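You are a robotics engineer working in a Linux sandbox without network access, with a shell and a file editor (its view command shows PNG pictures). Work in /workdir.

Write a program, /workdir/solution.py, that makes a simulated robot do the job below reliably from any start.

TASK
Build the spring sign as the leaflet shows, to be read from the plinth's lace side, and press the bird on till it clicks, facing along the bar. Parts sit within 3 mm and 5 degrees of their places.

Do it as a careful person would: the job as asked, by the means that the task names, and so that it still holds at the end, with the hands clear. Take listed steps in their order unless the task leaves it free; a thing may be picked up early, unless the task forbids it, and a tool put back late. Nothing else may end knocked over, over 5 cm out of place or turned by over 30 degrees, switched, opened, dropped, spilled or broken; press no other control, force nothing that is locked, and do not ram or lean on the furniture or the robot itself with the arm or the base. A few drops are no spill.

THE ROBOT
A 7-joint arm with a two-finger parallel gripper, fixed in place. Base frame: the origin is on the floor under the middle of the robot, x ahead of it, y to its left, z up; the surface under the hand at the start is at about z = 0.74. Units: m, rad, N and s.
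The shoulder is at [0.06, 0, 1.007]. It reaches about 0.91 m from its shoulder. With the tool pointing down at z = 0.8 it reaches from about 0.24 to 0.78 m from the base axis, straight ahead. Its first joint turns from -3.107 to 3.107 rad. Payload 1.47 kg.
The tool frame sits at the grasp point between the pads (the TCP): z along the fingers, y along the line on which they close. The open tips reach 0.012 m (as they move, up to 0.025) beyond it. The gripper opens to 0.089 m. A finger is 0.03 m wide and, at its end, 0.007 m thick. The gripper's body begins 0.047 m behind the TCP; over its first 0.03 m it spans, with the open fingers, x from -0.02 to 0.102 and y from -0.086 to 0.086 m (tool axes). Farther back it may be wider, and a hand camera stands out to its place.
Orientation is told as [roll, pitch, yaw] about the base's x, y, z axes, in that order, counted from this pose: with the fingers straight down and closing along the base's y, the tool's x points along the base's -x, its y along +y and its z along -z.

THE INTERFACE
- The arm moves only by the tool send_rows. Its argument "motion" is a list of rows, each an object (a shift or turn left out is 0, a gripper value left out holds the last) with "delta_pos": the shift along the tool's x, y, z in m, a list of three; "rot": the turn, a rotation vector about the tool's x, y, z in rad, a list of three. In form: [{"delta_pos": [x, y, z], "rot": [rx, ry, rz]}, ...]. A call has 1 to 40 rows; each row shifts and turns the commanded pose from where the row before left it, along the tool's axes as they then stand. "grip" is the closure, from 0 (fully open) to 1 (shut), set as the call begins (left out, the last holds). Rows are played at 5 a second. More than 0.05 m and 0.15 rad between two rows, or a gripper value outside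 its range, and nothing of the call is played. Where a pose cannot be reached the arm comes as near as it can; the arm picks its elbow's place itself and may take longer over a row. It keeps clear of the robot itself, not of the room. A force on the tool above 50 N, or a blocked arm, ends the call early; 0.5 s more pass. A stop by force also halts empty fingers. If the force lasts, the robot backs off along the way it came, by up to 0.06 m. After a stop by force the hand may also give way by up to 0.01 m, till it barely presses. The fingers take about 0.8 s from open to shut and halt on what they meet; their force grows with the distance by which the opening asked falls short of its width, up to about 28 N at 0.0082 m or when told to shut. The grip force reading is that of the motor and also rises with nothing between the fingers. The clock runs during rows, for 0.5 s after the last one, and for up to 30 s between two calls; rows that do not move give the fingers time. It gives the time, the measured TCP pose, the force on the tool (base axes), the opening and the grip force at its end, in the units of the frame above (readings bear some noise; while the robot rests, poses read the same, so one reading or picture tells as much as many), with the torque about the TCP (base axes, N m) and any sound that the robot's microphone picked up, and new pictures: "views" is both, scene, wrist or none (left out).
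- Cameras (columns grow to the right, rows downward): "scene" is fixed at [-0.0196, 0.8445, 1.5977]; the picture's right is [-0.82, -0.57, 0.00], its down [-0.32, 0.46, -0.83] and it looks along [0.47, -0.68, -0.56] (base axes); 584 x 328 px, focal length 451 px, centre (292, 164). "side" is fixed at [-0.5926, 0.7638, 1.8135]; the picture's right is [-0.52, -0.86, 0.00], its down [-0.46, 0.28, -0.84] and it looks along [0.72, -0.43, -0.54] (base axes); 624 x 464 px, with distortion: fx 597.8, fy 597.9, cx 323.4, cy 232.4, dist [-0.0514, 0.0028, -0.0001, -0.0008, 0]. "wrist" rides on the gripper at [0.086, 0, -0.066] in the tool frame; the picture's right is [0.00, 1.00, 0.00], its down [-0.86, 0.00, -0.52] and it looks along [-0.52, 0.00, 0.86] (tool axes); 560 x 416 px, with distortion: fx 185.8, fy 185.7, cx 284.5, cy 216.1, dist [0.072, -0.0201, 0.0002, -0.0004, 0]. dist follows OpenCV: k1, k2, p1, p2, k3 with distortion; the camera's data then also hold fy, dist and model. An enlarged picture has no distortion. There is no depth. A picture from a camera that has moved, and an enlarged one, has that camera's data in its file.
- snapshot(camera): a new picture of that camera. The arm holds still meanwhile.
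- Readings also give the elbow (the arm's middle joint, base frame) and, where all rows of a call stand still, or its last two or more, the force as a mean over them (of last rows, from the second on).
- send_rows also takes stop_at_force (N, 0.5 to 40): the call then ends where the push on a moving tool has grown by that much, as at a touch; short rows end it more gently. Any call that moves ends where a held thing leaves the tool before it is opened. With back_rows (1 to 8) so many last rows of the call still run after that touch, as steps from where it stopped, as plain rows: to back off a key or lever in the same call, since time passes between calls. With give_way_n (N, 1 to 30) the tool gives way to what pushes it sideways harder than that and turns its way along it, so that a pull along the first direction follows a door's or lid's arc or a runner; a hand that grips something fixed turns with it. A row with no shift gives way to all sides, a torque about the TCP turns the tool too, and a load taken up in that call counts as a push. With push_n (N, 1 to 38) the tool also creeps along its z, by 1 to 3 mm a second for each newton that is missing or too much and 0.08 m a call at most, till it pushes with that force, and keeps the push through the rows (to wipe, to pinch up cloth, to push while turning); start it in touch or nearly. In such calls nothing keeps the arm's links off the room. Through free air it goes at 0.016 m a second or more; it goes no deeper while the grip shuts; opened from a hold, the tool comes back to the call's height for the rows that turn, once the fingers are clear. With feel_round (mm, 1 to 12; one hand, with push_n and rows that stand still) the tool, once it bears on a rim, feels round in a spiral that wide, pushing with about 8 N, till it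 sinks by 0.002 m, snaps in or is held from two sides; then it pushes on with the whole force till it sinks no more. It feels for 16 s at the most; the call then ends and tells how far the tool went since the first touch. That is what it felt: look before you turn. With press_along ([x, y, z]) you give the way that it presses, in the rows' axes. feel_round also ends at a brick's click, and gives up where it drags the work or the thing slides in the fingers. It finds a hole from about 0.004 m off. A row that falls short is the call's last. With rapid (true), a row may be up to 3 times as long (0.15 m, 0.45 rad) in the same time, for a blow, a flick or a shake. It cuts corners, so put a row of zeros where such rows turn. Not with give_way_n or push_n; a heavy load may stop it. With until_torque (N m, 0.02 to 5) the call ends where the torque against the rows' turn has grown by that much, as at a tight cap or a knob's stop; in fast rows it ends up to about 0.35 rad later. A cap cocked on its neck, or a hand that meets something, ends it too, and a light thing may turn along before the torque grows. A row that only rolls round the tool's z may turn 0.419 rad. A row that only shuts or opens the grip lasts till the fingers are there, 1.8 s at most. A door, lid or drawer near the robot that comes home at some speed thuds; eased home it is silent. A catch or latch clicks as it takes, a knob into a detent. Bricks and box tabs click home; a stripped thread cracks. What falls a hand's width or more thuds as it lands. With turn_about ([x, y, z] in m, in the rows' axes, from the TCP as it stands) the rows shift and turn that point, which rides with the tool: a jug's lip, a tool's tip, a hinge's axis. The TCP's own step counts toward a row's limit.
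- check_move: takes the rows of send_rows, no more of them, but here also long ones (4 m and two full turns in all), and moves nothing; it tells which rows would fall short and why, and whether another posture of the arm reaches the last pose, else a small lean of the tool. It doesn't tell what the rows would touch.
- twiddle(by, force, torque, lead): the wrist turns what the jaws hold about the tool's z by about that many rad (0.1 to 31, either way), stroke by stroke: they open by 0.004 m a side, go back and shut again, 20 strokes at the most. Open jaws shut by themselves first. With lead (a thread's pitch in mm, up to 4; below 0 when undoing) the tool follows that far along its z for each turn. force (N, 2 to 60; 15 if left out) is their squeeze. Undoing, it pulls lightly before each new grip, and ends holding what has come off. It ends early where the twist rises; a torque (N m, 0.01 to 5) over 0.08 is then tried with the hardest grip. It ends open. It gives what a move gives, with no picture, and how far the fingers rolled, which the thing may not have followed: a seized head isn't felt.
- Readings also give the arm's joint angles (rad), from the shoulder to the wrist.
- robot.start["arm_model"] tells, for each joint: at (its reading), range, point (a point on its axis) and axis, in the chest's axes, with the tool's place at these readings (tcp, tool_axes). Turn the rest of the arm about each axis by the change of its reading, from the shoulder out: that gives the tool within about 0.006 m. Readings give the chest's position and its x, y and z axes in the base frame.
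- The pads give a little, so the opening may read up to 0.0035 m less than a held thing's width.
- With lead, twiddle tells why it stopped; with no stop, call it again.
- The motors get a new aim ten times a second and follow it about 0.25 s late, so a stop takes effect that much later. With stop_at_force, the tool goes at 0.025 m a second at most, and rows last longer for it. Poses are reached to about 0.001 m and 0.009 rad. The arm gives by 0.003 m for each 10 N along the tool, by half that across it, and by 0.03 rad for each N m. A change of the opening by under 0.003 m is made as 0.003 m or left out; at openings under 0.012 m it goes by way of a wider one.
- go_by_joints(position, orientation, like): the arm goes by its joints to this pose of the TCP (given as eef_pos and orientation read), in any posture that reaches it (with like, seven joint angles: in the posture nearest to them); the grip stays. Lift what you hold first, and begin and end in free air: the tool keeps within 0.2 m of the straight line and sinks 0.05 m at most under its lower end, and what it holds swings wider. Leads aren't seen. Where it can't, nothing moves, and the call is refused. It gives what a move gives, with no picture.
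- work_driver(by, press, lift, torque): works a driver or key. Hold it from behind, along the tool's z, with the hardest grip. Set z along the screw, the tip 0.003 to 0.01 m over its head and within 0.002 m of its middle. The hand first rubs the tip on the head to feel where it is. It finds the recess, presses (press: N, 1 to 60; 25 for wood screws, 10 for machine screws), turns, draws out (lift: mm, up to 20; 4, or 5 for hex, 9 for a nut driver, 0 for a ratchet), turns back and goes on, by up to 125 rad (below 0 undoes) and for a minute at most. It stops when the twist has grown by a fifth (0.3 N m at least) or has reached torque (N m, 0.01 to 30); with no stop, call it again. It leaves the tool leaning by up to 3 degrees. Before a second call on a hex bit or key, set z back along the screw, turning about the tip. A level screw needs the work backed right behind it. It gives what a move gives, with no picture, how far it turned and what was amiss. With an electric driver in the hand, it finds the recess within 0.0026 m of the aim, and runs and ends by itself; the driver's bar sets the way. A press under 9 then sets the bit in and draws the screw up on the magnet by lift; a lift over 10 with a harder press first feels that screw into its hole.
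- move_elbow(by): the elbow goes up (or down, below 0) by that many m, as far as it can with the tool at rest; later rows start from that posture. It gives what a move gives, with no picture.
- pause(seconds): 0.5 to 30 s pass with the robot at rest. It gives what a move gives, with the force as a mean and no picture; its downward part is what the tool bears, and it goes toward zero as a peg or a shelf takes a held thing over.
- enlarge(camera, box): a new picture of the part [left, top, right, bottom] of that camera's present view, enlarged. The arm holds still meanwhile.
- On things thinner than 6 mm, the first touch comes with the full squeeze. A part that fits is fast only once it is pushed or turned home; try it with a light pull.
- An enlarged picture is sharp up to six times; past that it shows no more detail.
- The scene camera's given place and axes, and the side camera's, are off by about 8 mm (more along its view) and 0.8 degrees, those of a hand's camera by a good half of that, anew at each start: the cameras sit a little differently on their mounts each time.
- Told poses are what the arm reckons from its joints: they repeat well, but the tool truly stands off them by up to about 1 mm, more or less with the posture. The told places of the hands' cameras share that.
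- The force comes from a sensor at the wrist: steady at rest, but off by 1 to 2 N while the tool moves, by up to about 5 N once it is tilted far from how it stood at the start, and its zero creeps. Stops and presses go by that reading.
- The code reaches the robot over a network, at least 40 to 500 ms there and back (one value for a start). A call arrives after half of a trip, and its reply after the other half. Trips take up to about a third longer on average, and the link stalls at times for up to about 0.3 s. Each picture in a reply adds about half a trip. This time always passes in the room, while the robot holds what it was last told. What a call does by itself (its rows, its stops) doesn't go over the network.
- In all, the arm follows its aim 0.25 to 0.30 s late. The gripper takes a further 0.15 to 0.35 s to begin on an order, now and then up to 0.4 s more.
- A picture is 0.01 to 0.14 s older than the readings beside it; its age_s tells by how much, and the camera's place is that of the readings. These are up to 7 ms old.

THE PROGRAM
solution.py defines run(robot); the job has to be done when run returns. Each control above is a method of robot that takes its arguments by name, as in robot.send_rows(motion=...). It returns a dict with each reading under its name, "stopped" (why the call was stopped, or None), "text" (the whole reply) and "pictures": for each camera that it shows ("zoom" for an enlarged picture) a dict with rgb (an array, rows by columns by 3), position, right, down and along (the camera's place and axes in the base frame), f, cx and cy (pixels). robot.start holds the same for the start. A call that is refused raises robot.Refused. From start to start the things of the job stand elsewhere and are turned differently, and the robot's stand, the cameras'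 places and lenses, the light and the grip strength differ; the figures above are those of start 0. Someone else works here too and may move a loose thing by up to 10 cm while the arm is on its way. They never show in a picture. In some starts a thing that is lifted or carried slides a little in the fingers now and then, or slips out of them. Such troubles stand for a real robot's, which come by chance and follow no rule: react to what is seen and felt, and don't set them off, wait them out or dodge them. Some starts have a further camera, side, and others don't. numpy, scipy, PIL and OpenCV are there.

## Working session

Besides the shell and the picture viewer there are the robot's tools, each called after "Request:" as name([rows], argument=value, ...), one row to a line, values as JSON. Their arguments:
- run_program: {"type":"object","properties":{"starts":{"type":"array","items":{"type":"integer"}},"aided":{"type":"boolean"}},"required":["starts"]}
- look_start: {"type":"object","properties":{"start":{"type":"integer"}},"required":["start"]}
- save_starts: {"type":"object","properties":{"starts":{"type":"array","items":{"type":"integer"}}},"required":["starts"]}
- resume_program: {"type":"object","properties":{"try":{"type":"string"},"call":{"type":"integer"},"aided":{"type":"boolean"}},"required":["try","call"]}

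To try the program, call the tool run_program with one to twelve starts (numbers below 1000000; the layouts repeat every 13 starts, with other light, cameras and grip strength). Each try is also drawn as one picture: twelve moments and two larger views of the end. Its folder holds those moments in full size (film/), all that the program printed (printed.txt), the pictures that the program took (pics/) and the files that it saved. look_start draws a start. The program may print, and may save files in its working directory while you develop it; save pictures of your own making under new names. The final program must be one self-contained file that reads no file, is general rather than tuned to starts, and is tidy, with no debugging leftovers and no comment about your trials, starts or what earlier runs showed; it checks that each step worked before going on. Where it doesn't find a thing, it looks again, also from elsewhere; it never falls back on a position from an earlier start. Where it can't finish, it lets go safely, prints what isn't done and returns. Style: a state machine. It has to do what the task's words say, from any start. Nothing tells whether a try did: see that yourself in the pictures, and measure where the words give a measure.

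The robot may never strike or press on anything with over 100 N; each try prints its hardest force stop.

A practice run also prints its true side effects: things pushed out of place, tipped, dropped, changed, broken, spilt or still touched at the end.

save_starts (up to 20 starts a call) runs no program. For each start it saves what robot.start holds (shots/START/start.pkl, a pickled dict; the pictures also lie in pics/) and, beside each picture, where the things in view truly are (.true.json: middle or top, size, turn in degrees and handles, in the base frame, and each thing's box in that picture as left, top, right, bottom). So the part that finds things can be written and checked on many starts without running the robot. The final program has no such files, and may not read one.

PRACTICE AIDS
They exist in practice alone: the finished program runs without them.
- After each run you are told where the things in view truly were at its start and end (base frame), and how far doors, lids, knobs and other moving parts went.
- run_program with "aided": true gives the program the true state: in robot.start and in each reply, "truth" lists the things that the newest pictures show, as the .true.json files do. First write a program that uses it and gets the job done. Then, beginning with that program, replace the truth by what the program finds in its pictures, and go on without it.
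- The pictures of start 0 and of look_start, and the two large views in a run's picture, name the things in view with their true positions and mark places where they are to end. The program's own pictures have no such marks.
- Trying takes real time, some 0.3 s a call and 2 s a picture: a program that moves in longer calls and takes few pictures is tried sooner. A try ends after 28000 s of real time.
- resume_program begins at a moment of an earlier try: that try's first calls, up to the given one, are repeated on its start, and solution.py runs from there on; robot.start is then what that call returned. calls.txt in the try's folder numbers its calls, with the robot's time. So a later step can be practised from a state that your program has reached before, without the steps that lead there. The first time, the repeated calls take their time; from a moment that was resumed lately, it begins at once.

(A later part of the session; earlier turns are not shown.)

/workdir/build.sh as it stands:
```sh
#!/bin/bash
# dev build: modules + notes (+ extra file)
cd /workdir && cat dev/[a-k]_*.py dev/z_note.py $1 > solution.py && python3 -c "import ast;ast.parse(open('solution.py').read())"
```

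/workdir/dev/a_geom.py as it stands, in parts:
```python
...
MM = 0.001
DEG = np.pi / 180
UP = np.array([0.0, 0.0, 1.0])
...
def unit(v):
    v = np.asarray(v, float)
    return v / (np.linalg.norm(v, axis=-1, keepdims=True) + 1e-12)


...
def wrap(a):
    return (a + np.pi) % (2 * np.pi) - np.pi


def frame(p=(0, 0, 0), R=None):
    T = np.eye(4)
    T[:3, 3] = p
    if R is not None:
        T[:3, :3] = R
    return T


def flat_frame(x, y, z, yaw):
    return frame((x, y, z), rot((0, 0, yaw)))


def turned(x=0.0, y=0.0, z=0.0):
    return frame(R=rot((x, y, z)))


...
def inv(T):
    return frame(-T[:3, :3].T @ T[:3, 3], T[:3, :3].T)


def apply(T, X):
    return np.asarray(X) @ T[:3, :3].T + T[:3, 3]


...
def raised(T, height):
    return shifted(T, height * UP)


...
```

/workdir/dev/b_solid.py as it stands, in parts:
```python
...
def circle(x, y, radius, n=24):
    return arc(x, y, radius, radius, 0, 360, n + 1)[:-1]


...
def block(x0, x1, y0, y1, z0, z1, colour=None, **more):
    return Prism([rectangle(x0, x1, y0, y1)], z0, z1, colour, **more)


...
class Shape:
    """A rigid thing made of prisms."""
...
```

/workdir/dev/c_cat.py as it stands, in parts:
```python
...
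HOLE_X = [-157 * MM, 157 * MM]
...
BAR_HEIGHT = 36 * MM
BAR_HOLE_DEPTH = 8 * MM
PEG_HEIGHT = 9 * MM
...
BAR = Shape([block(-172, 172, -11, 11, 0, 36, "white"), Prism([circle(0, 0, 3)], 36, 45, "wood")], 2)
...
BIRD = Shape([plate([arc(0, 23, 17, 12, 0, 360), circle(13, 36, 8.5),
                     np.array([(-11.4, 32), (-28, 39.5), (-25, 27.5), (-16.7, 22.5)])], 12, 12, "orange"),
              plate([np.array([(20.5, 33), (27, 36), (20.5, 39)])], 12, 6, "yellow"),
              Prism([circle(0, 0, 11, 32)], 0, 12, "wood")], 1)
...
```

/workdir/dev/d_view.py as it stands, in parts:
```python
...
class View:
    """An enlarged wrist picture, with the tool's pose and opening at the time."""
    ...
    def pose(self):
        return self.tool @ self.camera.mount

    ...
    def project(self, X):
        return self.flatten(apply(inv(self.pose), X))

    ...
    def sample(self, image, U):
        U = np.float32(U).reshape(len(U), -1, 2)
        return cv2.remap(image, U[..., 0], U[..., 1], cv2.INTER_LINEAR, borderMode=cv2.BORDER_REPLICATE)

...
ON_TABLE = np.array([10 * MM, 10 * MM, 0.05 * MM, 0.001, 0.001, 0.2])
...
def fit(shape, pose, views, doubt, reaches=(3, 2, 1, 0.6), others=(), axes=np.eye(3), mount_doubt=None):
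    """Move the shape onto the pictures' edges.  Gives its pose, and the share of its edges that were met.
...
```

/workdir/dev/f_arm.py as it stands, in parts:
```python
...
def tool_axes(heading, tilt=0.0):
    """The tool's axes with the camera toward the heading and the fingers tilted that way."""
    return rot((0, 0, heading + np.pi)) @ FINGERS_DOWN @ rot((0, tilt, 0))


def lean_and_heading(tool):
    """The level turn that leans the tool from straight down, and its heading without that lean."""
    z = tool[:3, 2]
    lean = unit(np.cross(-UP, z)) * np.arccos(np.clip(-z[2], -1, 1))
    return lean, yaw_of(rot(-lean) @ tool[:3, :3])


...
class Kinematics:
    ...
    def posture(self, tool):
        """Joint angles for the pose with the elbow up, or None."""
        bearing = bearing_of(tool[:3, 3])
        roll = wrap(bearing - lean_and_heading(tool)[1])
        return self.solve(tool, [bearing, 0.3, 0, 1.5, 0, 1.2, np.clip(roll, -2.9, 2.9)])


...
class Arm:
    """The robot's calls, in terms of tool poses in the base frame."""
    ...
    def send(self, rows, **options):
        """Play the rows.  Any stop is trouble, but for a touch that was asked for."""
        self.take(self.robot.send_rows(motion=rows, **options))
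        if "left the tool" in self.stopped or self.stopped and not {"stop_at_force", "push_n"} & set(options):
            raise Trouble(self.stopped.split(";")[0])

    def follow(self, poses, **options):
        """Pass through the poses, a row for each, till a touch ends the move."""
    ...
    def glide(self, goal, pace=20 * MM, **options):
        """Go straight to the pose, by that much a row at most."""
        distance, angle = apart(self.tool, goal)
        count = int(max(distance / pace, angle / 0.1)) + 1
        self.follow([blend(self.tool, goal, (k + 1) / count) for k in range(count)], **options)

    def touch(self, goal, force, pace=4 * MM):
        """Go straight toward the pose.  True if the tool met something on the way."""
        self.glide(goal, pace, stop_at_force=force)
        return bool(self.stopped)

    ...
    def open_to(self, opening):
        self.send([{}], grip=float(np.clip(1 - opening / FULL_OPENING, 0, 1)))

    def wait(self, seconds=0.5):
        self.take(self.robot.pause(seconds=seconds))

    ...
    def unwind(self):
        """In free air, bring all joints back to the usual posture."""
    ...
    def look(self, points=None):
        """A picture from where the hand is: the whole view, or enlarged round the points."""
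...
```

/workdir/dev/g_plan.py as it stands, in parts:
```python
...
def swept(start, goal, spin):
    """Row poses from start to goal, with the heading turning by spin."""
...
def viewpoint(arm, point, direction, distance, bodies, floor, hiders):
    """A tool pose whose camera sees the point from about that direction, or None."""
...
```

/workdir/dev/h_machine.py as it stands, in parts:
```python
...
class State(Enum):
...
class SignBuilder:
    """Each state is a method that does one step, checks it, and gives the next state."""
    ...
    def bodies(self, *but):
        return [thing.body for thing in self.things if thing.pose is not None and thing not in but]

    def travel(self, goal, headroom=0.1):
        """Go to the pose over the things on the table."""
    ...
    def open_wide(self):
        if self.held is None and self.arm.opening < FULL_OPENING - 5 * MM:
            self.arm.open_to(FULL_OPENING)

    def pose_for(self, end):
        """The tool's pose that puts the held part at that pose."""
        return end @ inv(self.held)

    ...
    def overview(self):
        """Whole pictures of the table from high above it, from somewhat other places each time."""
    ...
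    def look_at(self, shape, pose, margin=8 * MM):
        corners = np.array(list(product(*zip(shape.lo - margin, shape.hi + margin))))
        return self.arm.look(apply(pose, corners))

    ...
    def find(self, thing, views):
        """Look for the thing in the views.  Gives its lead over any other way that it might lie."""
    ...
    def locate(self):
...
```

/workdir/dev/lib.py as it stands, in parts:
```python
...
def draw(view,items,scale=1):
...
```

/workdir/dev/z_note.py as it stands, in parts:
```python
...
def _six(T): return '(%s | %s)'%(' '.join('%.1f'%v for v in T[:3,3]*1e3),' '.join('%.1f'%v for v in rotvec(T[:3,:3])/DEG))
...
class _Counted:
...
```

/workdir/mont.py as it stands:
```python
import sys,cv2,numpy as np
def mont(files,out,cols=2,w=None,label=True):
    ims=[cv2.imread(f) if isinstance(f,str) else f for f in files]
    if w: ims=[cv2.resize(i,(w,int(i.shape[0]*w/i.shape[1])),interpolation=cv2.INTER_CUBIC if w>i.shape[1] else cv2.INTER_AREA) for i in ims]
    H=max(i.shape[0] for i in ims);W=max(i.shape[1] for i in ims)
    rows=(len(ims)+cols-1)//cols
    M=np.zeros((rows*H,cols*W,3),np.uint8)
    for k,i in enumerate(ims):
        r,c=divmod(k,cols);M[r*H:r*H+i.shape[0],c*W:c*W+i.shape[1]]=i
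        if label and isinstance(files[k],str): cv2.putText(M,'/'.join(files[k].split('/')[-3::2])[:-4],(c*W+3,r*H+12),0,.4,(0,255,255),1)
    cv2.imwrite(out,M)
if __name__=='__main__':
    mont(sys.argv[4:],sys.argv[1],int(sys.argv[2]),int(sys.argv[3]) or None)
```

```bash
cd /workdir && grep -v -e found -e went runs/012_start8/notes.txt | cut -c1-200 | head -60; echo; grep -v -e found -e went runs/012_start3/notes.txt | grep ' bar' | cut -c1-200 | head -40
```

```text
 18 c25 calibrated : sup 1.00 lace [np.float64(0.9977477477477478), None] plinth (638.3 4.6 740.3 | 0.0 -0.1 -79.0)
 18 c25 base : 0.95 (-0.3 0.4 -0.1 | 0.0 0.0 -0.0)
 34 c29 located left post: lead 1.00 (696.9 243.0 746.3 | -0.2 -0.2 98.1) #1 #2
 34 c29 planned left post: w12 final True cost 0.1 tilt 5>5 end (608.7 159.1 756.2 | 0.1 -0.0 -64.0)
 36 c31 hover left post: sup 0.98 like 0.66 d (-0.3 -0.9 0.2 | -0.0 0.0 -0.1) #3
 39 c38 closed left post: w 12.0 err (0.3 0.0 -0.0 | 0.4 -0.3 -0.2) F [0.3 0.1 0.1] q [0.3 0.8 0.  1.2 0.1 1.1 2. ]
 40 c40 hold left post: sup 0.95 w 12.0 d (1.0 -0.7 1.9 | -0.3 -2.2 -0.0) #4
 45 c42 hold left post: sup 0.92 w 12.0 d (0.2 -0.3 -0.8 | -0.2 0.6 -0.0) #5
 46 c44 hold left post: sup 0.86 w 12.0 d (-0.1 -0.0 0.2 | -0.0 -0.1 -0.0) #6
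 46 c44 base left post: 1.00 (0.1 -0.5 -0.2 | -0.0 -0.0 0.1)
 48 c49 lined left post: off (0.2 -0.3 -0.3 | -0.2 -0.0 -0.0)
 49 c50 sunk left post: off (-0.2 0.1 1.3 | -0.1 -0.1 0.0) F [0.6 0.3 0.4] stopped in row 7: the force on the tool  ["joints allow a turn about the tool's z of: [4.887, -1.92]"]
 55 c58 base left post: 0.86 (1.1 -0.5 0.3 | 0.0 -0.0 -0.2)
 55 c58 verified left post: sup 0.85 off (0.1 -1.2 0.6 | 0.1 -0.1 0.0) #7 #8
 58 c62 located right post: lead 1.00 (689.3 291.7 746.3 | 0.0 0.2 98.1) #9 #10
 58 c62 planned right post: w12 final True cost 0.1 tilt 4>4 end (667.5 -150.6 756.3 | -0.0 -0.0 85.9)
 59 c64 hover right post: sup 0.57 like 0.69 d (-1.0 0.0 0.0 | 0.0 0.0 0.1) #11
 62 c71 closed right post: w 12.0 err (0.1 0.3 -0.1 | -0.0 -0.2 -0.0) F [0.1 0.2 0.2] q [-2.3 -1.   2.4  1.1  0.6  1.2 -0.2]
 64 c73 hold right post: sup 0.93 w 12.0 d (0.7 -0.5 -2.9 | -0.4 -0.8 -0.0) #12
 69 c76 hold right post: sup 0.77 w 12.0 d (-0.0 0.3 0.2 | 0.2 -0.1 -0.0) #13
 71 c78 hold right post: sup 0.78 w 12.0 d (0.4 0.0 -1.4 | -0.0 0.5 0.0) #14
 71 c78 base right post: 0.89 (0.2 0.2 -1.3 | -0.0 0.1 -0.0)
 71 c79 lined right post: off (-0.1 -0.1 0.1 | -0.1 0.0 0.3)
 72 c80 sunk right post: off (-0.3 -0.2 -2.4 | -0.1 0.1 0.3) F [-0.1  0.1  0.8] stopped in row 7: the force on the tool  ["joints allow a turn about the tool's z of: [2.094, -4.363]"]
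 78 c88 base right post: 0.78 (-0.7 -0.5 -1.0 | -0.0 0.0 0.1)
 78 c88 verified right post: sup 0.75 off (-0.1 0.3 -0.2 | 0.0 -0.1 0.0) #15 #16
 81 c92 located bar: lead 0.26 (750.7 -54.1 740.3 | 0.1 -0.1 -84.9) #17 #18
 81 c92 planned bar: w22 final True cost 0.1 tilt 0>0 end (637.4 3.8 866.0 | 0.1 0.1 -79.0)
 84 c94 hover bar: sup 0.99 like 0.74 d (-2.9 0.8 -1.0 | -0.0 0.0 -0.0) #19
 87 c100 closed bar: w 22.1 err (0.1 0.1 0.1 | -0.5 0.1 -0.1) F [0.2 0.  0.2] q [-2.9 -1.1  2.4  1.   0.7  1.2 -2. ]
 89 c102 hold bar: sup 0.75 w 22.1 d (-7.9 -0.1 -2.6 | -0.1 -0.0 0.0) #20
 92 c105 hold bar: sup 0.70 w 22.1 d (0.0 -0.0 -0.0 | -0.1 0.0 -0.0) #21
 94 c107 hold bar: sup 0.71 w 22.1 d (-5.6 0.0 0.3 | 0.1 -0.4 -0.0) #22
 94 c107 base bar: 1.00 (-0.0 -0.1 0.0 | 0.0 -0.0 -0.1)
 96 c113 lined bar: off (0.1 0.0 -0.7 | -0.0 0.0 -0.1)
 97 c114 sunk bar: off (0.2 0.9 7.2 | 0.2 -0.3 0.3) F [0.2 0.3 0.4] stopped in row 4: the force on the tool  ["joints allow a turn about the tool's z of: [5.411, -1.222]"]
 99 c117 hold bar: sup 0.73 w 22.1 d (-0.2 -0.0 -0.1 | 0.1 -0.1 -0.0) #23
 99 c117 base bar: 1.00 (-0.0 -0.4 0.0 | 0.0 -0.0 -0.2)
100 c118 lined bar: off (0.3 0.0 -0.5 | -0.3 -0.0 -0.0)
100 c119 sunk bar: off (0.2 0.7 7.3 | -0.2 -0.3 -0.0) F [0.2 0.1 0.5] stopped in row 4: the force on the tool  ["joints allow a turn about the tool's z of: [5.411, -1.222]"]
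115 c123 hold bar: sup 0.83 w 22.1 d (-5.3 0.0 0.0 | 0.1 -0.6 0.0) #24
115 c123 base bar: 1.00 (-0.0 1.2 -0.0 | 0.0 -0.0 -0.3)
115 c124 lined bar: off (-0.1 0.2 0.2 | 0.3 0.0 -0.0)
116 c125 sunk bar: off (0.1 -0.1 -5.4 | 0.3 -0.6 0.0) F [-0.1  0.4  1.6]  ["joints allow a turn about the tool's z of: [5.411, -1.047]"]
118 c128 hold bar: sup 0.73 w 22.1 d (-0.1 -0.0 -1.7 | 0.0 -4.8 0.0) #25
118 c128 base bar: 0.92 (-0.1 -0.8 -0.6 | -0.0 -0.0 0.8)
119 c131 lined bar: off (0.1 0.0 -0.3 | -0.2 0.3 0.2)
120 c132 sunk bar: off (0.5 1.1 -5.1 | -0.1 -0.5 -0.4) F [0.1 0.4 1.2]  ["joints allow a turn about the tool's z of: [5.411, -1.047]"]
122 c135 hold bar: sup 0.68 w 22.1 d (-1.2 0.1 2.9 | -0.0 -1.8 -0.1) #26
122 c135 base bar: 0.95 (0.0 -0.1 -0.0 | 0.0 0.0 -0.1)
124 c137 lined bar: off (0.0 -0.2 -0.5 | 0.0 -0.0 0.0)
124 c138 sunk bar: off (1.5 0.4 -5.8 | -0.1 -0.6 0.1) F [ 0.3 -0.2  1.6]  ["joints allow a turn about the tool's z of: [5.411, -1.047]"]
126 c141 hold bar: sup 0.65 w 22.1 d (-0.2 0.1 1.5 | -0.1 -1.1 -0.1) #27
126 c141 base bar: 1.00 (-0.0 -0.2 -0.2 | -0.0 -0.0 -0.0)
129 c147 lined bar: off (-0.2 -0.2 -0.3 | -0.2 -0.2 0.3)
130 c148 sunk bar: off (0.7 0.0 -4.8 | -0.0 -0.8 0.3) F [0.3 0.8 2.1]  ["joints allow a turn about the tool's z of: [5.411, -1.047]"]
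131 c149 aside bar: (620.0 -300.0 740.3 | -0.0 -0.0 -150.0)
135 c152 hold bar: sup 0.76 w 22.1 d (14.5 -0.1 -15.9 | 0.1 -4.9 0.3) #28
137 c154 sunk bar: off (-0.6 0.2 -2.6 | 0.0 -0.0 -0.2) F [-0.4  0.1  0.2] stopped in row 7: the force on the tool  ["joints allow a turn about the tool's z of: [4.712, -1.222]"]
142 c162 located bar: lead 0.23 (611.7 -304.2 740.2 | -0.0 -0.1 -150.0) #29 #30

106 c120 located bar: lead 0.73 (755.8 26.2 739.4 | 0.1 -0.1 -78.8) #18 #19
106 c120 planned bar: w22 final True cost 0.1 tilt 0>0 end (636.9 4.1 866.4 | -0.0 -0.2 -78.8)
108 c122 hover bar: sup 0.98 like 0.77 d (-1.3 0.4 0.5 | -0.0 -0.1 0.0) #20
111 c126 closed bar: w 22.0 err (0.3 -0.2 -1.0 | -0.1 -0.5 -0.2) F [ 0.4  0.4 -0.3] q [-2.8 -1.1  2.5  1.   0.6  1.2 -2. ]
113 c128 hold bar: sup 0.91 w 22.0 d (0.2 -0.1 -0.8 | -0.3 -0.1 0.1) #21
116 c131 hold bar: sup 0.86 w 22.0 d (-2.3 0.2 1.1 | -0.0 0.8 -0.2) #22
118 c133 hold bar: sup 0.86 w 22.0 d (-0.9 -0.4 -1.3 | -0.2 -0.9 0.2) #23
118 c133 base bar: 1.00 (0.0 1.0 0.0 | -0.0 -0.0 -0.1)
122 c139 lined bar: off (0.3 0.5 0.9 | 0.4 -0.2 -0.3)
123 c140 sunk bar: off (0.1 0.6 8.3 | 0.4 -0.1 -0.3) F [ 0.6  0.3 -0.2] stopped in row 4: the force on the tool  ["joints allow a turn about the tool's z of: [5.411, -1.222]"]
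125 c143 hold bar: sup 0.88 w 22.0 d (-0.0 -0.2 -0.1 | -0.3 0.0 0.1) #24
125 c143 base bar: 1.00 (0.0 -0.6 -0.0 | 0.0 0.0 0.1)
128 c149 lined bar: off (1.0 0.2 0.4 | 0.1 -0.1 0.2)
129 c150 sunk bar: off (0.9 0.5 8.3 | -0.0 -0.1 0.2) F [0.3 0.5 0. ] stopped in row 4: the force on the tool  ["joints allow a turn about the tool's z of: [5.411, -1.222]"]
143 c154 hold bar: sup 0.86 w 22.0 d (0.1 -0.2 -0.0 | -0.3 0.0 0.1) #25
143 c154 base bar: 1.00 (0.0 -0.1 -0.0 | -0.0 -0.0 -0.0)
143 c155 lined bar: off (0.0 0.4 0.2 | 0.2 0.1 0.1)
144 c156 sunk bar: off (-0.2 0.9 8.3 | 0.2 0.0 0.1) F [ 0.5  0.5 -0.2] stopped in row 4: the force on the tool  ["joints allow a turn about the tool's z of: [5.411, -1.222]"]
159 c160 hold bar: sup 0.87 w 22.0 d (-0.0 -0.2 0.0 | -0.3 -0.0 0.0) #26
159 c160 base bar: 1.00 (-0.0 0.8 0.0 | 0.0 0.0 0.0)
162 c166 lined bar: off (-0.3 -0.5 -0.5 | 0.1 0.0 0.2)
163 c167 sunk bar: off (0.2 0.4 8.2 | 0.1 0.0 0.2) F [ 0.7  0.4 -0.2] stopped in row 4: the force on the tool  ["joints allow a turn about the tool's z of: [5.411, -1.222]"]
178 c171 hold bar: sup 0.86 w 22.0 d (-1.2 0.0 0.7 | -0.1 0.5 -0.1) #27
178 c171 base bar: 1.00 (-0.0 -1.3 -0.0 | -0.0 -0.0 -0.4)
181 c176 lined bar: off (-0.4 0.1 0.5 | 0.3 0.3 0.0)
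182 c177 sunk bar: off (-1.0 0.7 8.9 | 0.3 0.5 0.0) F [ 0.4  0.5 -0.4] stopped in row 4: the force on the tool  ["joints allow a turn about the tool's z of: [5.411, -1.047]"]
198 c181 hold bar: sup 0.83 w 22.0 d (-1.9 0.2 1.1 | 0.1 0.7 -0.1) #28
198 c181 base bar: 1.00 (-0.0 0.9 0.0 | 0.0 0.0 0.4)
198 c182 lined bar: off (0.1 0.1 0.5 | 0.1 -0.0 0.1)
199 c183 sunk bar: off (0.1 0.3 10.0 | -0.0 0.5 -0.0) F [ 0.7  0.1 -0.3] stopped in row 3: the force on the tool  ["joints allow a turn about the tool's z of: [5.411, -1.047]"]
211 c185 aside bar: (480.0 -20.0 739.4 | 0.0 0.0 -60.0)
214 c188 hold bar: sup 0.86 w 22.0 d (2.6 -0.2 -1.4 | 0.2 0.2 0.3) #29
216 c190 sunk bar: off (0.2 0.1 -0.6 | 0.3 -0.1 0.2) F [ 0.6 -0.1 -0.1] stopped in row 6: the force on the tool  ["joints allow a turn about the tool's z of: [5.236, -1.745]"]
221 c198 located bar: lead 0.50 (482.2 -22.7 739.4 | -0.1 -0.1 120.1) #30 #31
221 c198 planned bar: w22 final True cost 0.0 tilt 0>0 end (637.6 4.2 866.4 | -0.0 -0.2 -78.9)
223 c200 hover bar: sup 0.91 like 0.72 d (-1.0 -0.1 -0.0 | 0.0 -0.0 0.0) #32
226 c204 closed bar: w 22.0 err (-0.3 -0.1 0.3 | 0.0 0.1 0.3) F [ 0.3  0.  -0.2] q [-0.3  0.2  0.2  2.4 -0.1  0.5  1.1]
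227 c206 hold bar: sup 0.90 w 22.0 d (0.5 0.2 -0.9 | 0.0 0.5 -0.2) #33
231 c208 hold bar: sup 0.86 w 22.0 d (-3.0 -0.2 -5.0 | -0.1 -0.4 -0.1) #34
232 c210 hold bar: sup 0.87 w 22.0 d (-0.1 -0.0 0.0 | -0.1 0.0 0.0) #35
```

```bash
cd /workdir && R=runs/012_start8; python3 mont.py v/a.png 2 640 $R/d019* $R/d020* $R/d022* runs/012_start3/d023*; grep -v -e found -e went runs/012_start8/notes.txt | grep -e verified -e sunk | cut -c1-110 | tail -12
```

```text
207 c229 sunk bar: off (-0.3 0.1 8.2 | 0.3 -0.2 0.2) F [0.5 0.3 0.1] stopped in row 4: the force on the tool  
225 c235 sunk bar: off (0.6 -0.1 0.7 | -0.5 0.0 -0.2) F [-0.2 -0.1 -0.6] stopped in row 5: the force on the to
240 c257 sunk bar: off (0.8 0.0 -5.1 | -0.1 -0.5 -0.1) F [-0.1  0.3  2. ]  ["joints allow a turn about the too
245 c267 sunk bar: off (1.0 -0.4 -6.0 | -0.2 -0.7 0.2) F [0.  0.3 1.2]  ["joints allow a turn about the tool's
249 c274 sunk bar: off (-0.1 0.2 8.6 | 0.2 -0.1 -0.1) F [0.3 0.4 0.2] stopped in row 3: the force on the tool 
266 c285 sunk bar: off (0.3 -0.2 9.6 | 0.1 -0.4 -0.3) F [ 0.5  0.3 -0.1] stopped in row 3: the force on the to
282 c294 sunk bar: off (0.5 0.9 9.9 | 0.3 -0.2 0.1) F [ 0.3  0.  -0.2] stopped in row 3: the force on the tool
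298 c302 sunk bar: off (0.4 0.2 10.3 | -0.1 -0.1 0.1) F [ 0.4  0.4 -0.1] stopped in row 3: the force on the to
315 c308 sunk bar: off (-0.4 0.5 0.3 | -0.2 0.2 -0.2) F [-0.8  0.9  1.7] stopped in row 6: the force on the to
331 c330 sunk bar: off (0.3 0.4 -2.6 | -0.1 -0.4 -0.1) F [-0.1  0.4  0.6] stopped in row 5: the force on the t
335 c336 sunk bar: off (0.6 1.3 -2.4 | 0.0 -0.5 -0.2) F [-0.1  0.1  0.3] stopped in row 5: the force on the to
341 c344 verified bar: sup 0.89 off (0.3 0.1 -4.5 | -0.0 -0.1 -0.0) #60 #61
```

View /workdir/v/a.png

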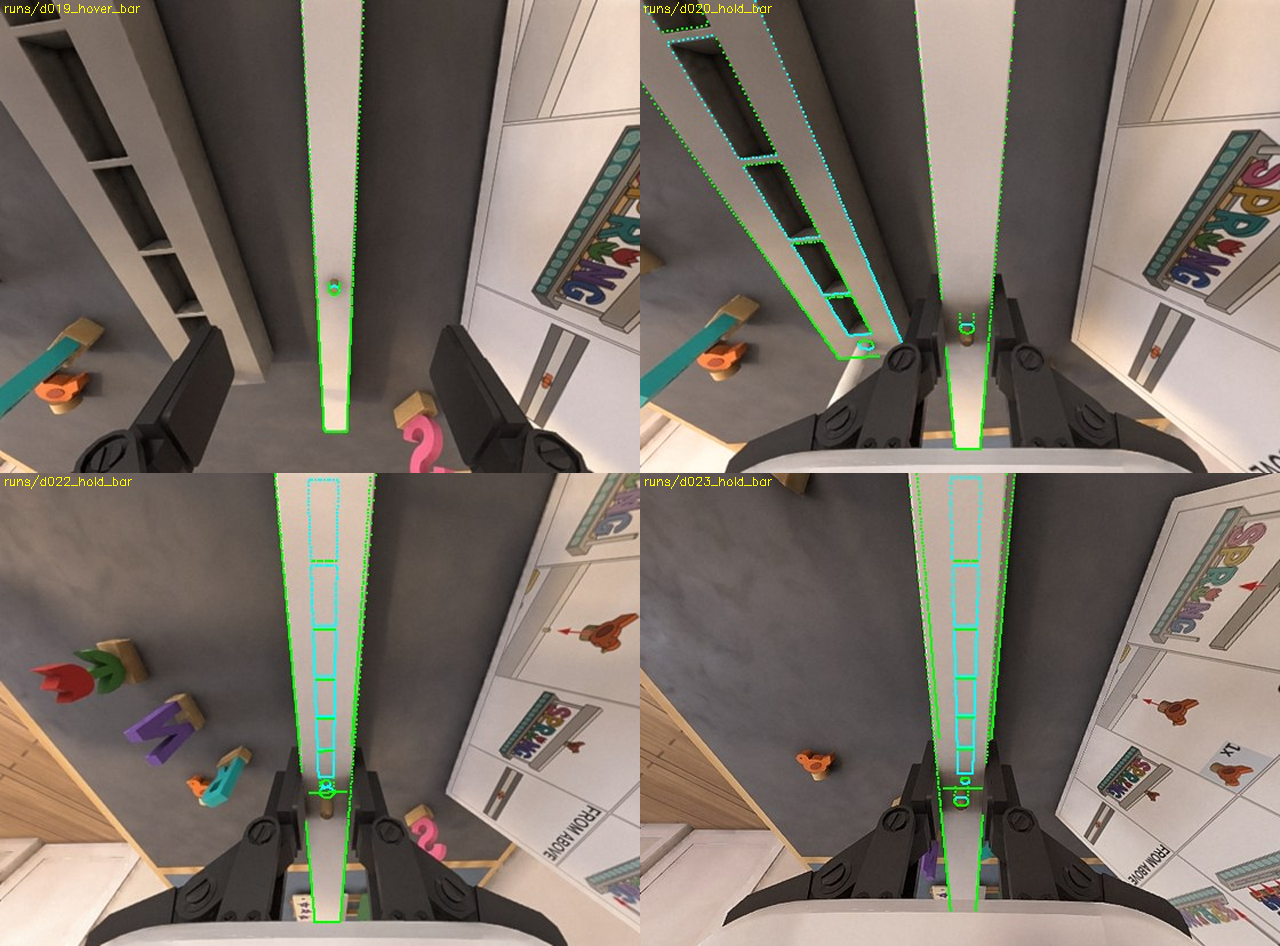

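```bash
cd /workdir && sed -i 's/BAR_HOLE_DEPTH = 8 \* MM/BAR_HOLE_DEPTH = 14 * MM/' dev/c_cat.py && cat > dev/x3.py <<'EOF'
def until(b,state,stop):
    while state not in stop:
        state=getattr(b,state.name.lower())()
    return state
def run(robot):
    b=SignBuilder(_Counted(robot));arm=b.arm
    b.parts=[b.bar,b.bird];b.bar_has_room=True
    until(b,State.SURVEY,[State.CHOOSE])
    L=[]
    def keep(v,tag):
        L.append((tag,v.raw,v.f,v.centre,v.tool,v.opening,arm.camera.mount,arm.camera.gains,b.bar.pose,b.bird.pose));_pickle.dump(L,open('L.pkl','wb'))
        cv2.imwrite('x_%s.png'%tag,v.raw[...,::-1])
    b.part=b.bird;b.locate()
    d=-b.bird.pose[:3,2]*1.2+UP
    foot=b.bird.pose[:3,3]
    t=viewpoint(arm,foot,unit(d),0.16,b.bodies(),b.level+0.04,[]);b.travel(t,0.04);keep(b.look_at(*b.bird.body,2*MM),'bird')
    until(b,State.CHOOSE,[State.GRIP])
    peg=Shape([block(-12,12,-12,12,30,46)])
    keep(b.look_at(peg,b.bar.pose,2*MM),'peg_hover')
    until(b,State.GRIP,[State.CARRY])
    keep(b.look_at(peg,b.bar.pose,2*MM),'peg_held');keep(arm.look(),'held')
    best=None
    for yaw in (-79,101):
        for sg in (1,-1):
            end=flat_frame(.535,-.03,b.level,yaw*DEG)@turned(x=sg*66*DEG)
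            end=raised(end,b.level-apply(end,BAR.corners)[:,2].min())
            T=b.pose_for(end)
            if T[0,2]>0 and arm.kinematics.posture(T) is not None and best is None: best=end
    b.travel(raised(b.pose_for(best),.06),0.03)
    print(arm.touch(raised(arm.tool,-.065),3),arm.tool[:3,3])
    b.held=None;arm.open_to(.04);arm.glide(arm.tool@frame((0,0,-.06)));arm.glide(raised(arm.tool,.15));b.open_wide()
    b.bar.rests=[np.eye(4),turned(x=90*DEG),turned(x=-90*DEG)]
    b.overview();print(b.find(b.bar,b.views),_six(b.bar.pose))
    for sg in(1,-1):
      for x in HOLE_X:
        p=apply(b.bar.pose,(x,0,18*MM))+sg*18*MM*b.bar.pose[:3,2]
        t=viewpoint(arm,p,unit(sg*b.bar.pose[:3,2]*1.2+UP),0.19,b.bodies(),b.level+0.04,[])
        if t is None: continue
        try: b.travel(t,0.04)
        except Trouble as e: print(e);continue
        keep(arm.look(p+np.array(list(product((-.02,.02),repeat=3)))),'hole%d_%d'%(sg,x/MM))
EOF
./build.sh dev/x3.py
```

```text
(no output)
```

Request:
run_program(starts=[3])

```text
start 3: the program ran to its end; ended at 195 s after 84 calls; force stops 0; side effects: none; picture: runs/013_start3/film.png
truly, at the start (base frame, m): pink letter middle [0.58, -0.269, 0.782], turned 137.0 degrees; yellow letter middle [0.502, 0.19, 0.782], turned 10.0 degrees; teal letter middle [0.721, -0.254, 0.782], turned 50.0 degrees; wooden tulip middle [0.642, 0.306, 0.783], turned -149.0 degrees; purple letter middle [0.636, -0.334, 0.782], turned -55.0 degrees; blue letter middle [0.466, 0.137, 0.782], turned 150.0 degrees; sign post middle [0.688, 0.361, 0.806], turned -52.0 degrees; sign post middle [0.719, 0.322, 0.806], turned -52.0 degrees; hello bar middle [0.755, 0.028, 0.762], turned -79.0 degrees; wooden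 bird middle [0.446, -0.183, 0.749], turned -165.0 degrees; sign plinth middle [0.637, 0.005, 0.756], turned -79.0 degrees
truly, at the end (base frame, m): pink letter middle [0.58, -0.269, 0.782], turned 137.0 degrees; yellow letter middle [0.502, 0.19, 0.782], turned 10.0 degrees; teal letter middle [0.721, -0.254, 0.782], turned 50.0 degrees; wooden tulip middle [0.642, 0.306, 0.783], turned -149.0 degrees; purple letter middle [0.636, -0.334, 0.782], turned -55.0 degrees; blue letter middle [0.464, 0.139, 0.782], turned 150.0 degrees; sign post middle [0.688, 0.361, 0.806], turned -52.0 degrees; sign post middle [0.719, 0.322, 0.806], turned -52.0 degrees; hello bar middle [0.528, -0.026, 0.751], turned -84.0 degrees; wooden bird middle [0.446, -0.183, 0.749], turned -165.0 degrees; sign plinth middle [0.637, 0.005, 0.756], turned -79.0 degrees; spring sign leaflet middle [0.909, -0.011, 0.873], turned -78.0 degrees
True [ 0.5 -0.   0.8]
0.026085121915256693 (550.7 -24.8 750.9 | 72.3 -64.4 -64.3)
no clear way
```

```bash
cd /workdir && R=runs/013_start3; ls $R/x_*; python3 mont.py v/a.png 3 520 $R/x_*
```

```text
runs/013_start3/x_bird.png
runs/013_start3/x_held.png
runs/013_start3/x_hole-1_-157.png
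runs/013_start3/x_hole-1_157.png
runs/013_start3/x_hole1_-157.png
runs/013_start3/x_peg_held.png
runs/013_start3/x_peg_hover.png
```

View /workdir/v/a.png

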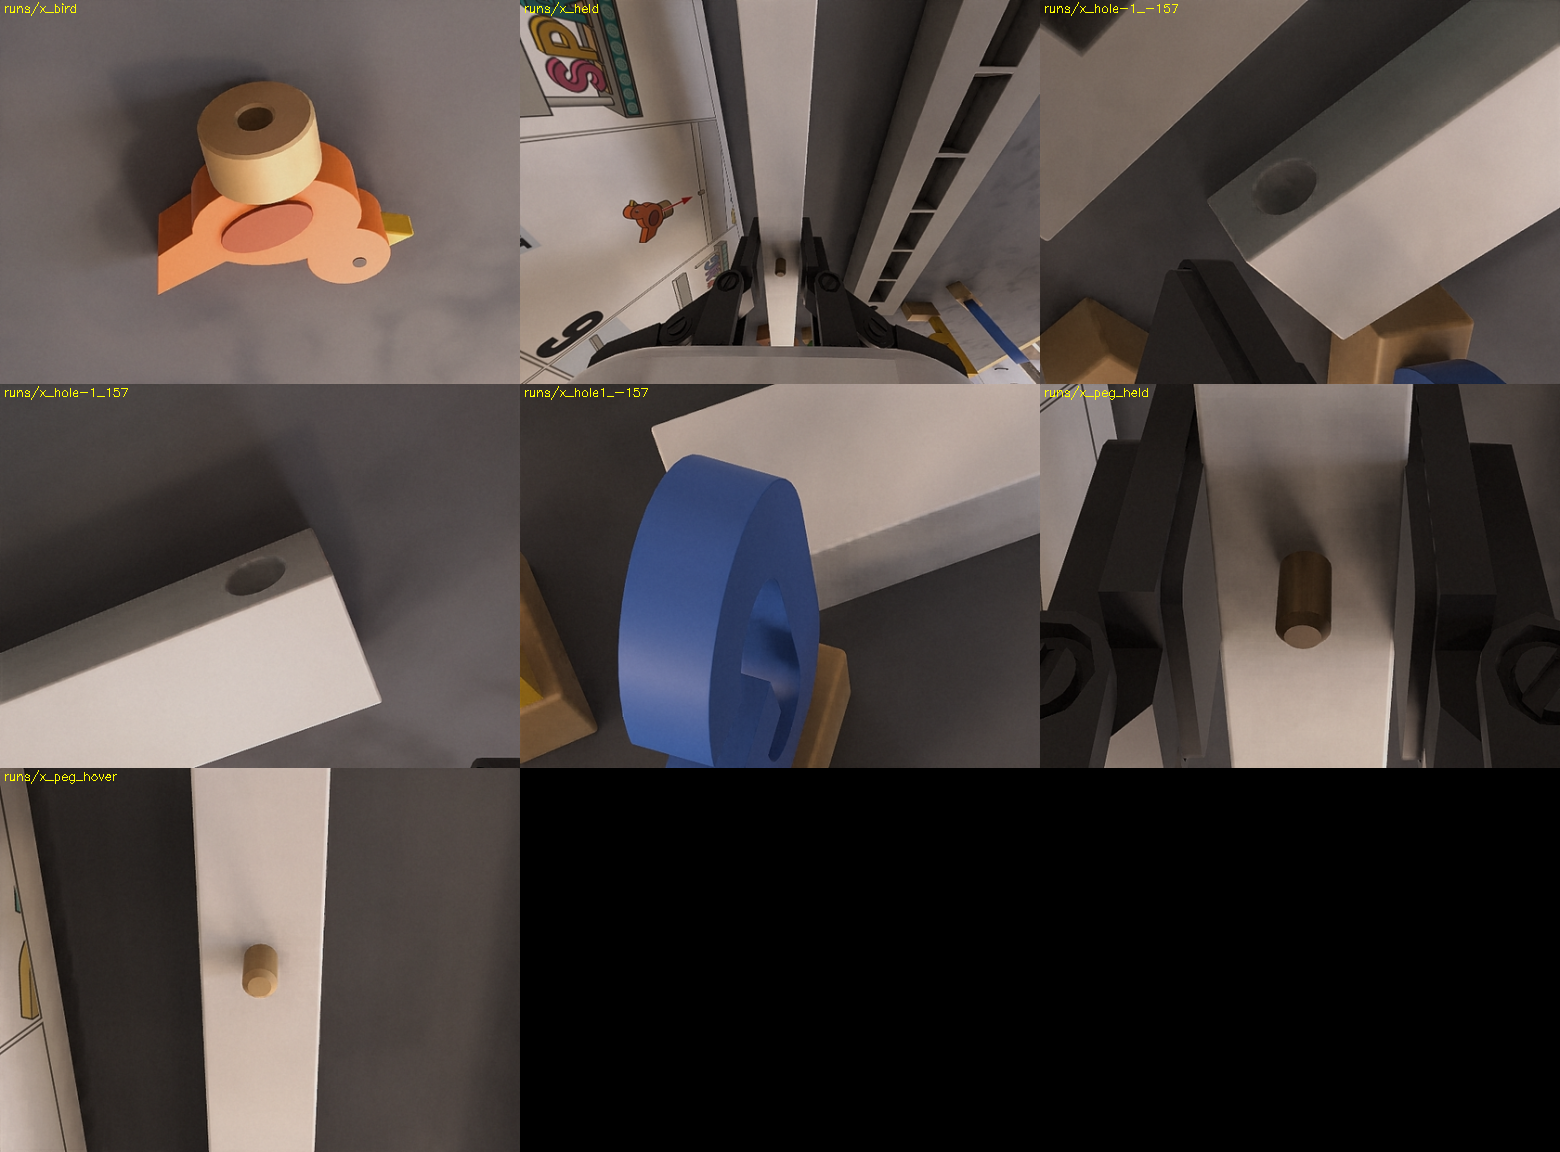

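```bash
cd /workdir && cat > dev/t11.py <<'EOF'
exec(open('/workdir/dev/lib.py').read())
L=pickle.load(open('runs/013_start3/L.pkl','rb'))
class Cam: pass
ims=[]
def mk(l):
    tag,raw,f,c,tool,op,mount,gains,bar,bird=l
    cam=Cam();cam.mount=mount;cam.gains=gains
    return View({'rgb':raw,'f':f,'cx':c[0]+.5,'cy':c[1]+.5},tool,op,cam)
def rect(v,T,half,k=16):
    g=np.stack(np.meshgrid(np.arange(-half*k,half*k+1),np.arange(-half*k,half*k+1)),-1)/k*MM
    U=v.project(apply(T,np.c_[g.reshape(-1,2),np.zeros(g.size//2)])).reshape(g.shape)
    im=v.sample(v.raw,U).astype(np.float32);lo,hi=np.percentile(im[len(im)//5:-len(im)//5,len(im)//5:-len(im)//5],[1,97]);im=np.uint8(np.clip((im-lo)/(hi-lo)*230,0,255))[...,::-1].copy()
    return im
for l in L:
    v=mk(l)
    if l[0].startswith('hole-1'):
        x=int(l[0].split('_')[1])*MM
        p,s=fit(BAR,l[8],[v],ON_TABLE,(3,2,1,.6));print(s,(inv(l[8])@p)[:3,3]*1e3)
        im=rect(v,p@frame((x,0,0)),16)
        for r in(6,7,8):
            for a in range(0,360,15): cv2.circle(im,(int(256+16*r*np.cos(a*DEG)),int(256+16*r*np.sin(a*DEG))),1,(0,255,0),-1)
        ims.append(im)
    if l[0]=='bird':
        p,s=fit(BIRD,l[9],[v],ON_TABLE,(2,1,.6));im=rect(v,p,16)
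        for r in(3,4,11):
            for a in range(0,360,15): cv2.circle(im,(int(256+16*r*np.cos(a*DEG)),int(256+16*r*np.sin(a*DEG))),1,(0,255,0),-1)
        ims.append(im)
    if l[0] in('peg_held','peg_hover'):
        ims.append(draw(v,[(BAR,l[8])]))
mont(ims,'v/a.png',3,520)
EOF
OMP_NUM_THREADS=1 python3 dev/t11.py; grep -v -e found -e went runs/013_start3/notes.txt | cut -c1-150
```

```text
0.9070231817769567 [ 0.221  0.005 -0.915]
1.0 [-0.304  0.007  0.961]
 27 c29 calibrated : sup 0.99 lace [np.float64(0.9966216216216216), None] plinth (638.0 3.6 739.9 | -0.0 -0.1 -78.7)
 27 c29 base : 0.96 (-0.5 0.1 -0.2 | 0.0 0.0 -0.0)
 43 c33 located bird: lead 0.69 (451.4 -205.0 752.8 | 16.9 -128.8 -110.0) #1 #2
 48 c41 located bar: lead 0.54 (755.4 27.6 739.9 | -0.1 -0.1 101.3) #3 #4
 48 c41 planned bar: w22 final True cost 0.1 tilt 0>0 end (637.8 4.2 861.8 | 0.0 -0.1 -78.8)
 50 c43 hover bar: sup 0.93 like 0.77 d (-1.6 0.2 -0.1 | 0.0 0.0 0.0) #5
 54 c52 closed bar: w 22.0 err (0.3 0.1 0.7 | 0.3 0.1 0.1) F [0.5 0.2 0. ] q [-0.2  1.1  0.4  1.  -0.4  1.1  1.6]
 56 c54 hold bar: sup 0.95 w 22.0 d (0.4 0.6 -0.7 | -0.1 0.2 0.0) #6
```

View /workdir/v/a.png

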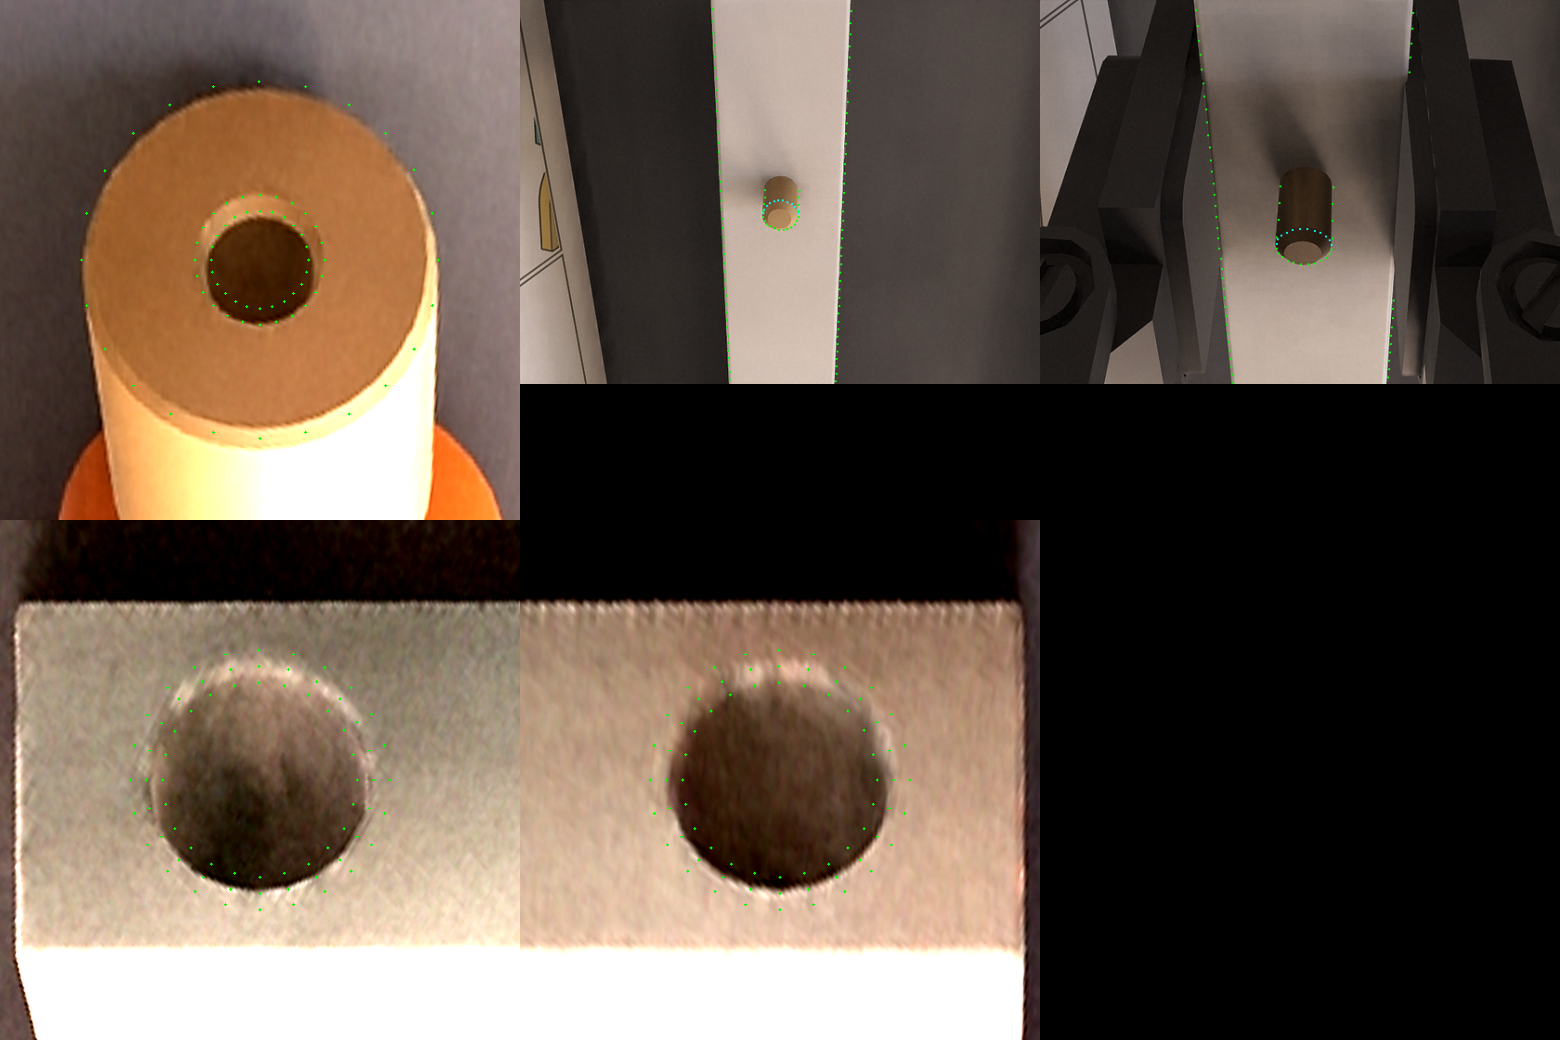

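```bash
cd /workdir && cat > dev/x4.py <<'EOF'
def run(robot):
    arm=Arm(robot)
    T0=frame((.637,.004,.93),tool_axes(-79*DEG))
    arm.follow(swept(arm.tool,T0,wrap(-79*DEG-lean_and_heading(arm.tool)[1])));arm.unwind();arm.wait()
    L=[]
    for name,d,r in (('x',(.00025,0,0),(0,0,0)),('y',(0,.00025,0),(0,0,0)),('z',(0,0,.001),(0,0,0)),('yaw',(0,0,0),(0,0,.0015))):
        for k in range(24):
            sg=1 if k<16 else -1
            arm.send([{'delta_pos':[sg*v for v in d],'rot':[sg*v for v in r]}])
            L.append((name,arm.tool,arm.joints))
    _pickle.dump((T0,L),open('L.pkl','wb'))
EOF
./build.sh dev/x4.py
```

```text
(no output)
```

Request:
run_program(starts=[3])

```text
start 3: the program ran to its end; ended at 130 s after 99 calls; force stops 0; side effects: none; picture: runs/014_start3/film.png
truly, at the start (base frame, m): pink letter middle [0.58, -0.269, 0.782], turned 137.0 degrees; yellow letter middle [0.502, 0.19, 0.782], turned 10.0 degrees; teal letter middle [0.721, -0.254, 0.782], turned 50.0 degrees; wooden tulip middle [0.642, 0.306, 0.783], turned -149.0 degrees; purple letter middle [0.636, -0.334, 0.782], turned -55.0 degrees; blue letter middle [0.466, 0.137, 0.782], turned 150.0 degrees; sign post middle [0.688, 0.361, 0.806], turned -52.0 degrees; sign post middle [0.719, 0.322, 0.806], turned -52.0 degrees; hello bar middle [0.755, 0.028, 0.762], turned -79.0 degrees; wooden bird middle [0.446, -0.183, 0.749], turned -165.0 degrees; sign plinth middle [0.637, 0.005, 0.756], turned -79.0 degrees
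truly, at the end (base frame, m): pink letter middle [0.58, -0.269, 0.782], turned 137.0 degrees; yellow letter middle [0.502, 0.19, 0.782], turned 10.0 degrees; teal letter middle [0.721, -0.254, 0.782], turned 50.0 degrees; wooden tulip middle [0.642, 0.306, 0.783], turned -149.0 degrees; purple letter middle [0.636, -0.334, 0.782], turned -55.0 degrees; blue letter middle [0.466, 0.137, 0.782], turned 150.0 degrees; sign post middle [0.688, 0.361, 0.806], turned -52.0 degrees; sign post middle [0.719, 0.322, 0.806], turned -52.0 degrees; hello bar middle [0.755, 0.028, 0.762], turned -79.0 degrees; wooden bird middle [0.446, -0.183, 0.749], turned -165.0 degrees; sign plinth middle [0.637, 0.005, 0.756], turned -79.0 degrees; spring sign leaflet middle [0.909, -0.011, 0.873], turned -78.0 degrees; post holder middle [0.704, 0.342, 0.752], turned -52.0 degrees
```

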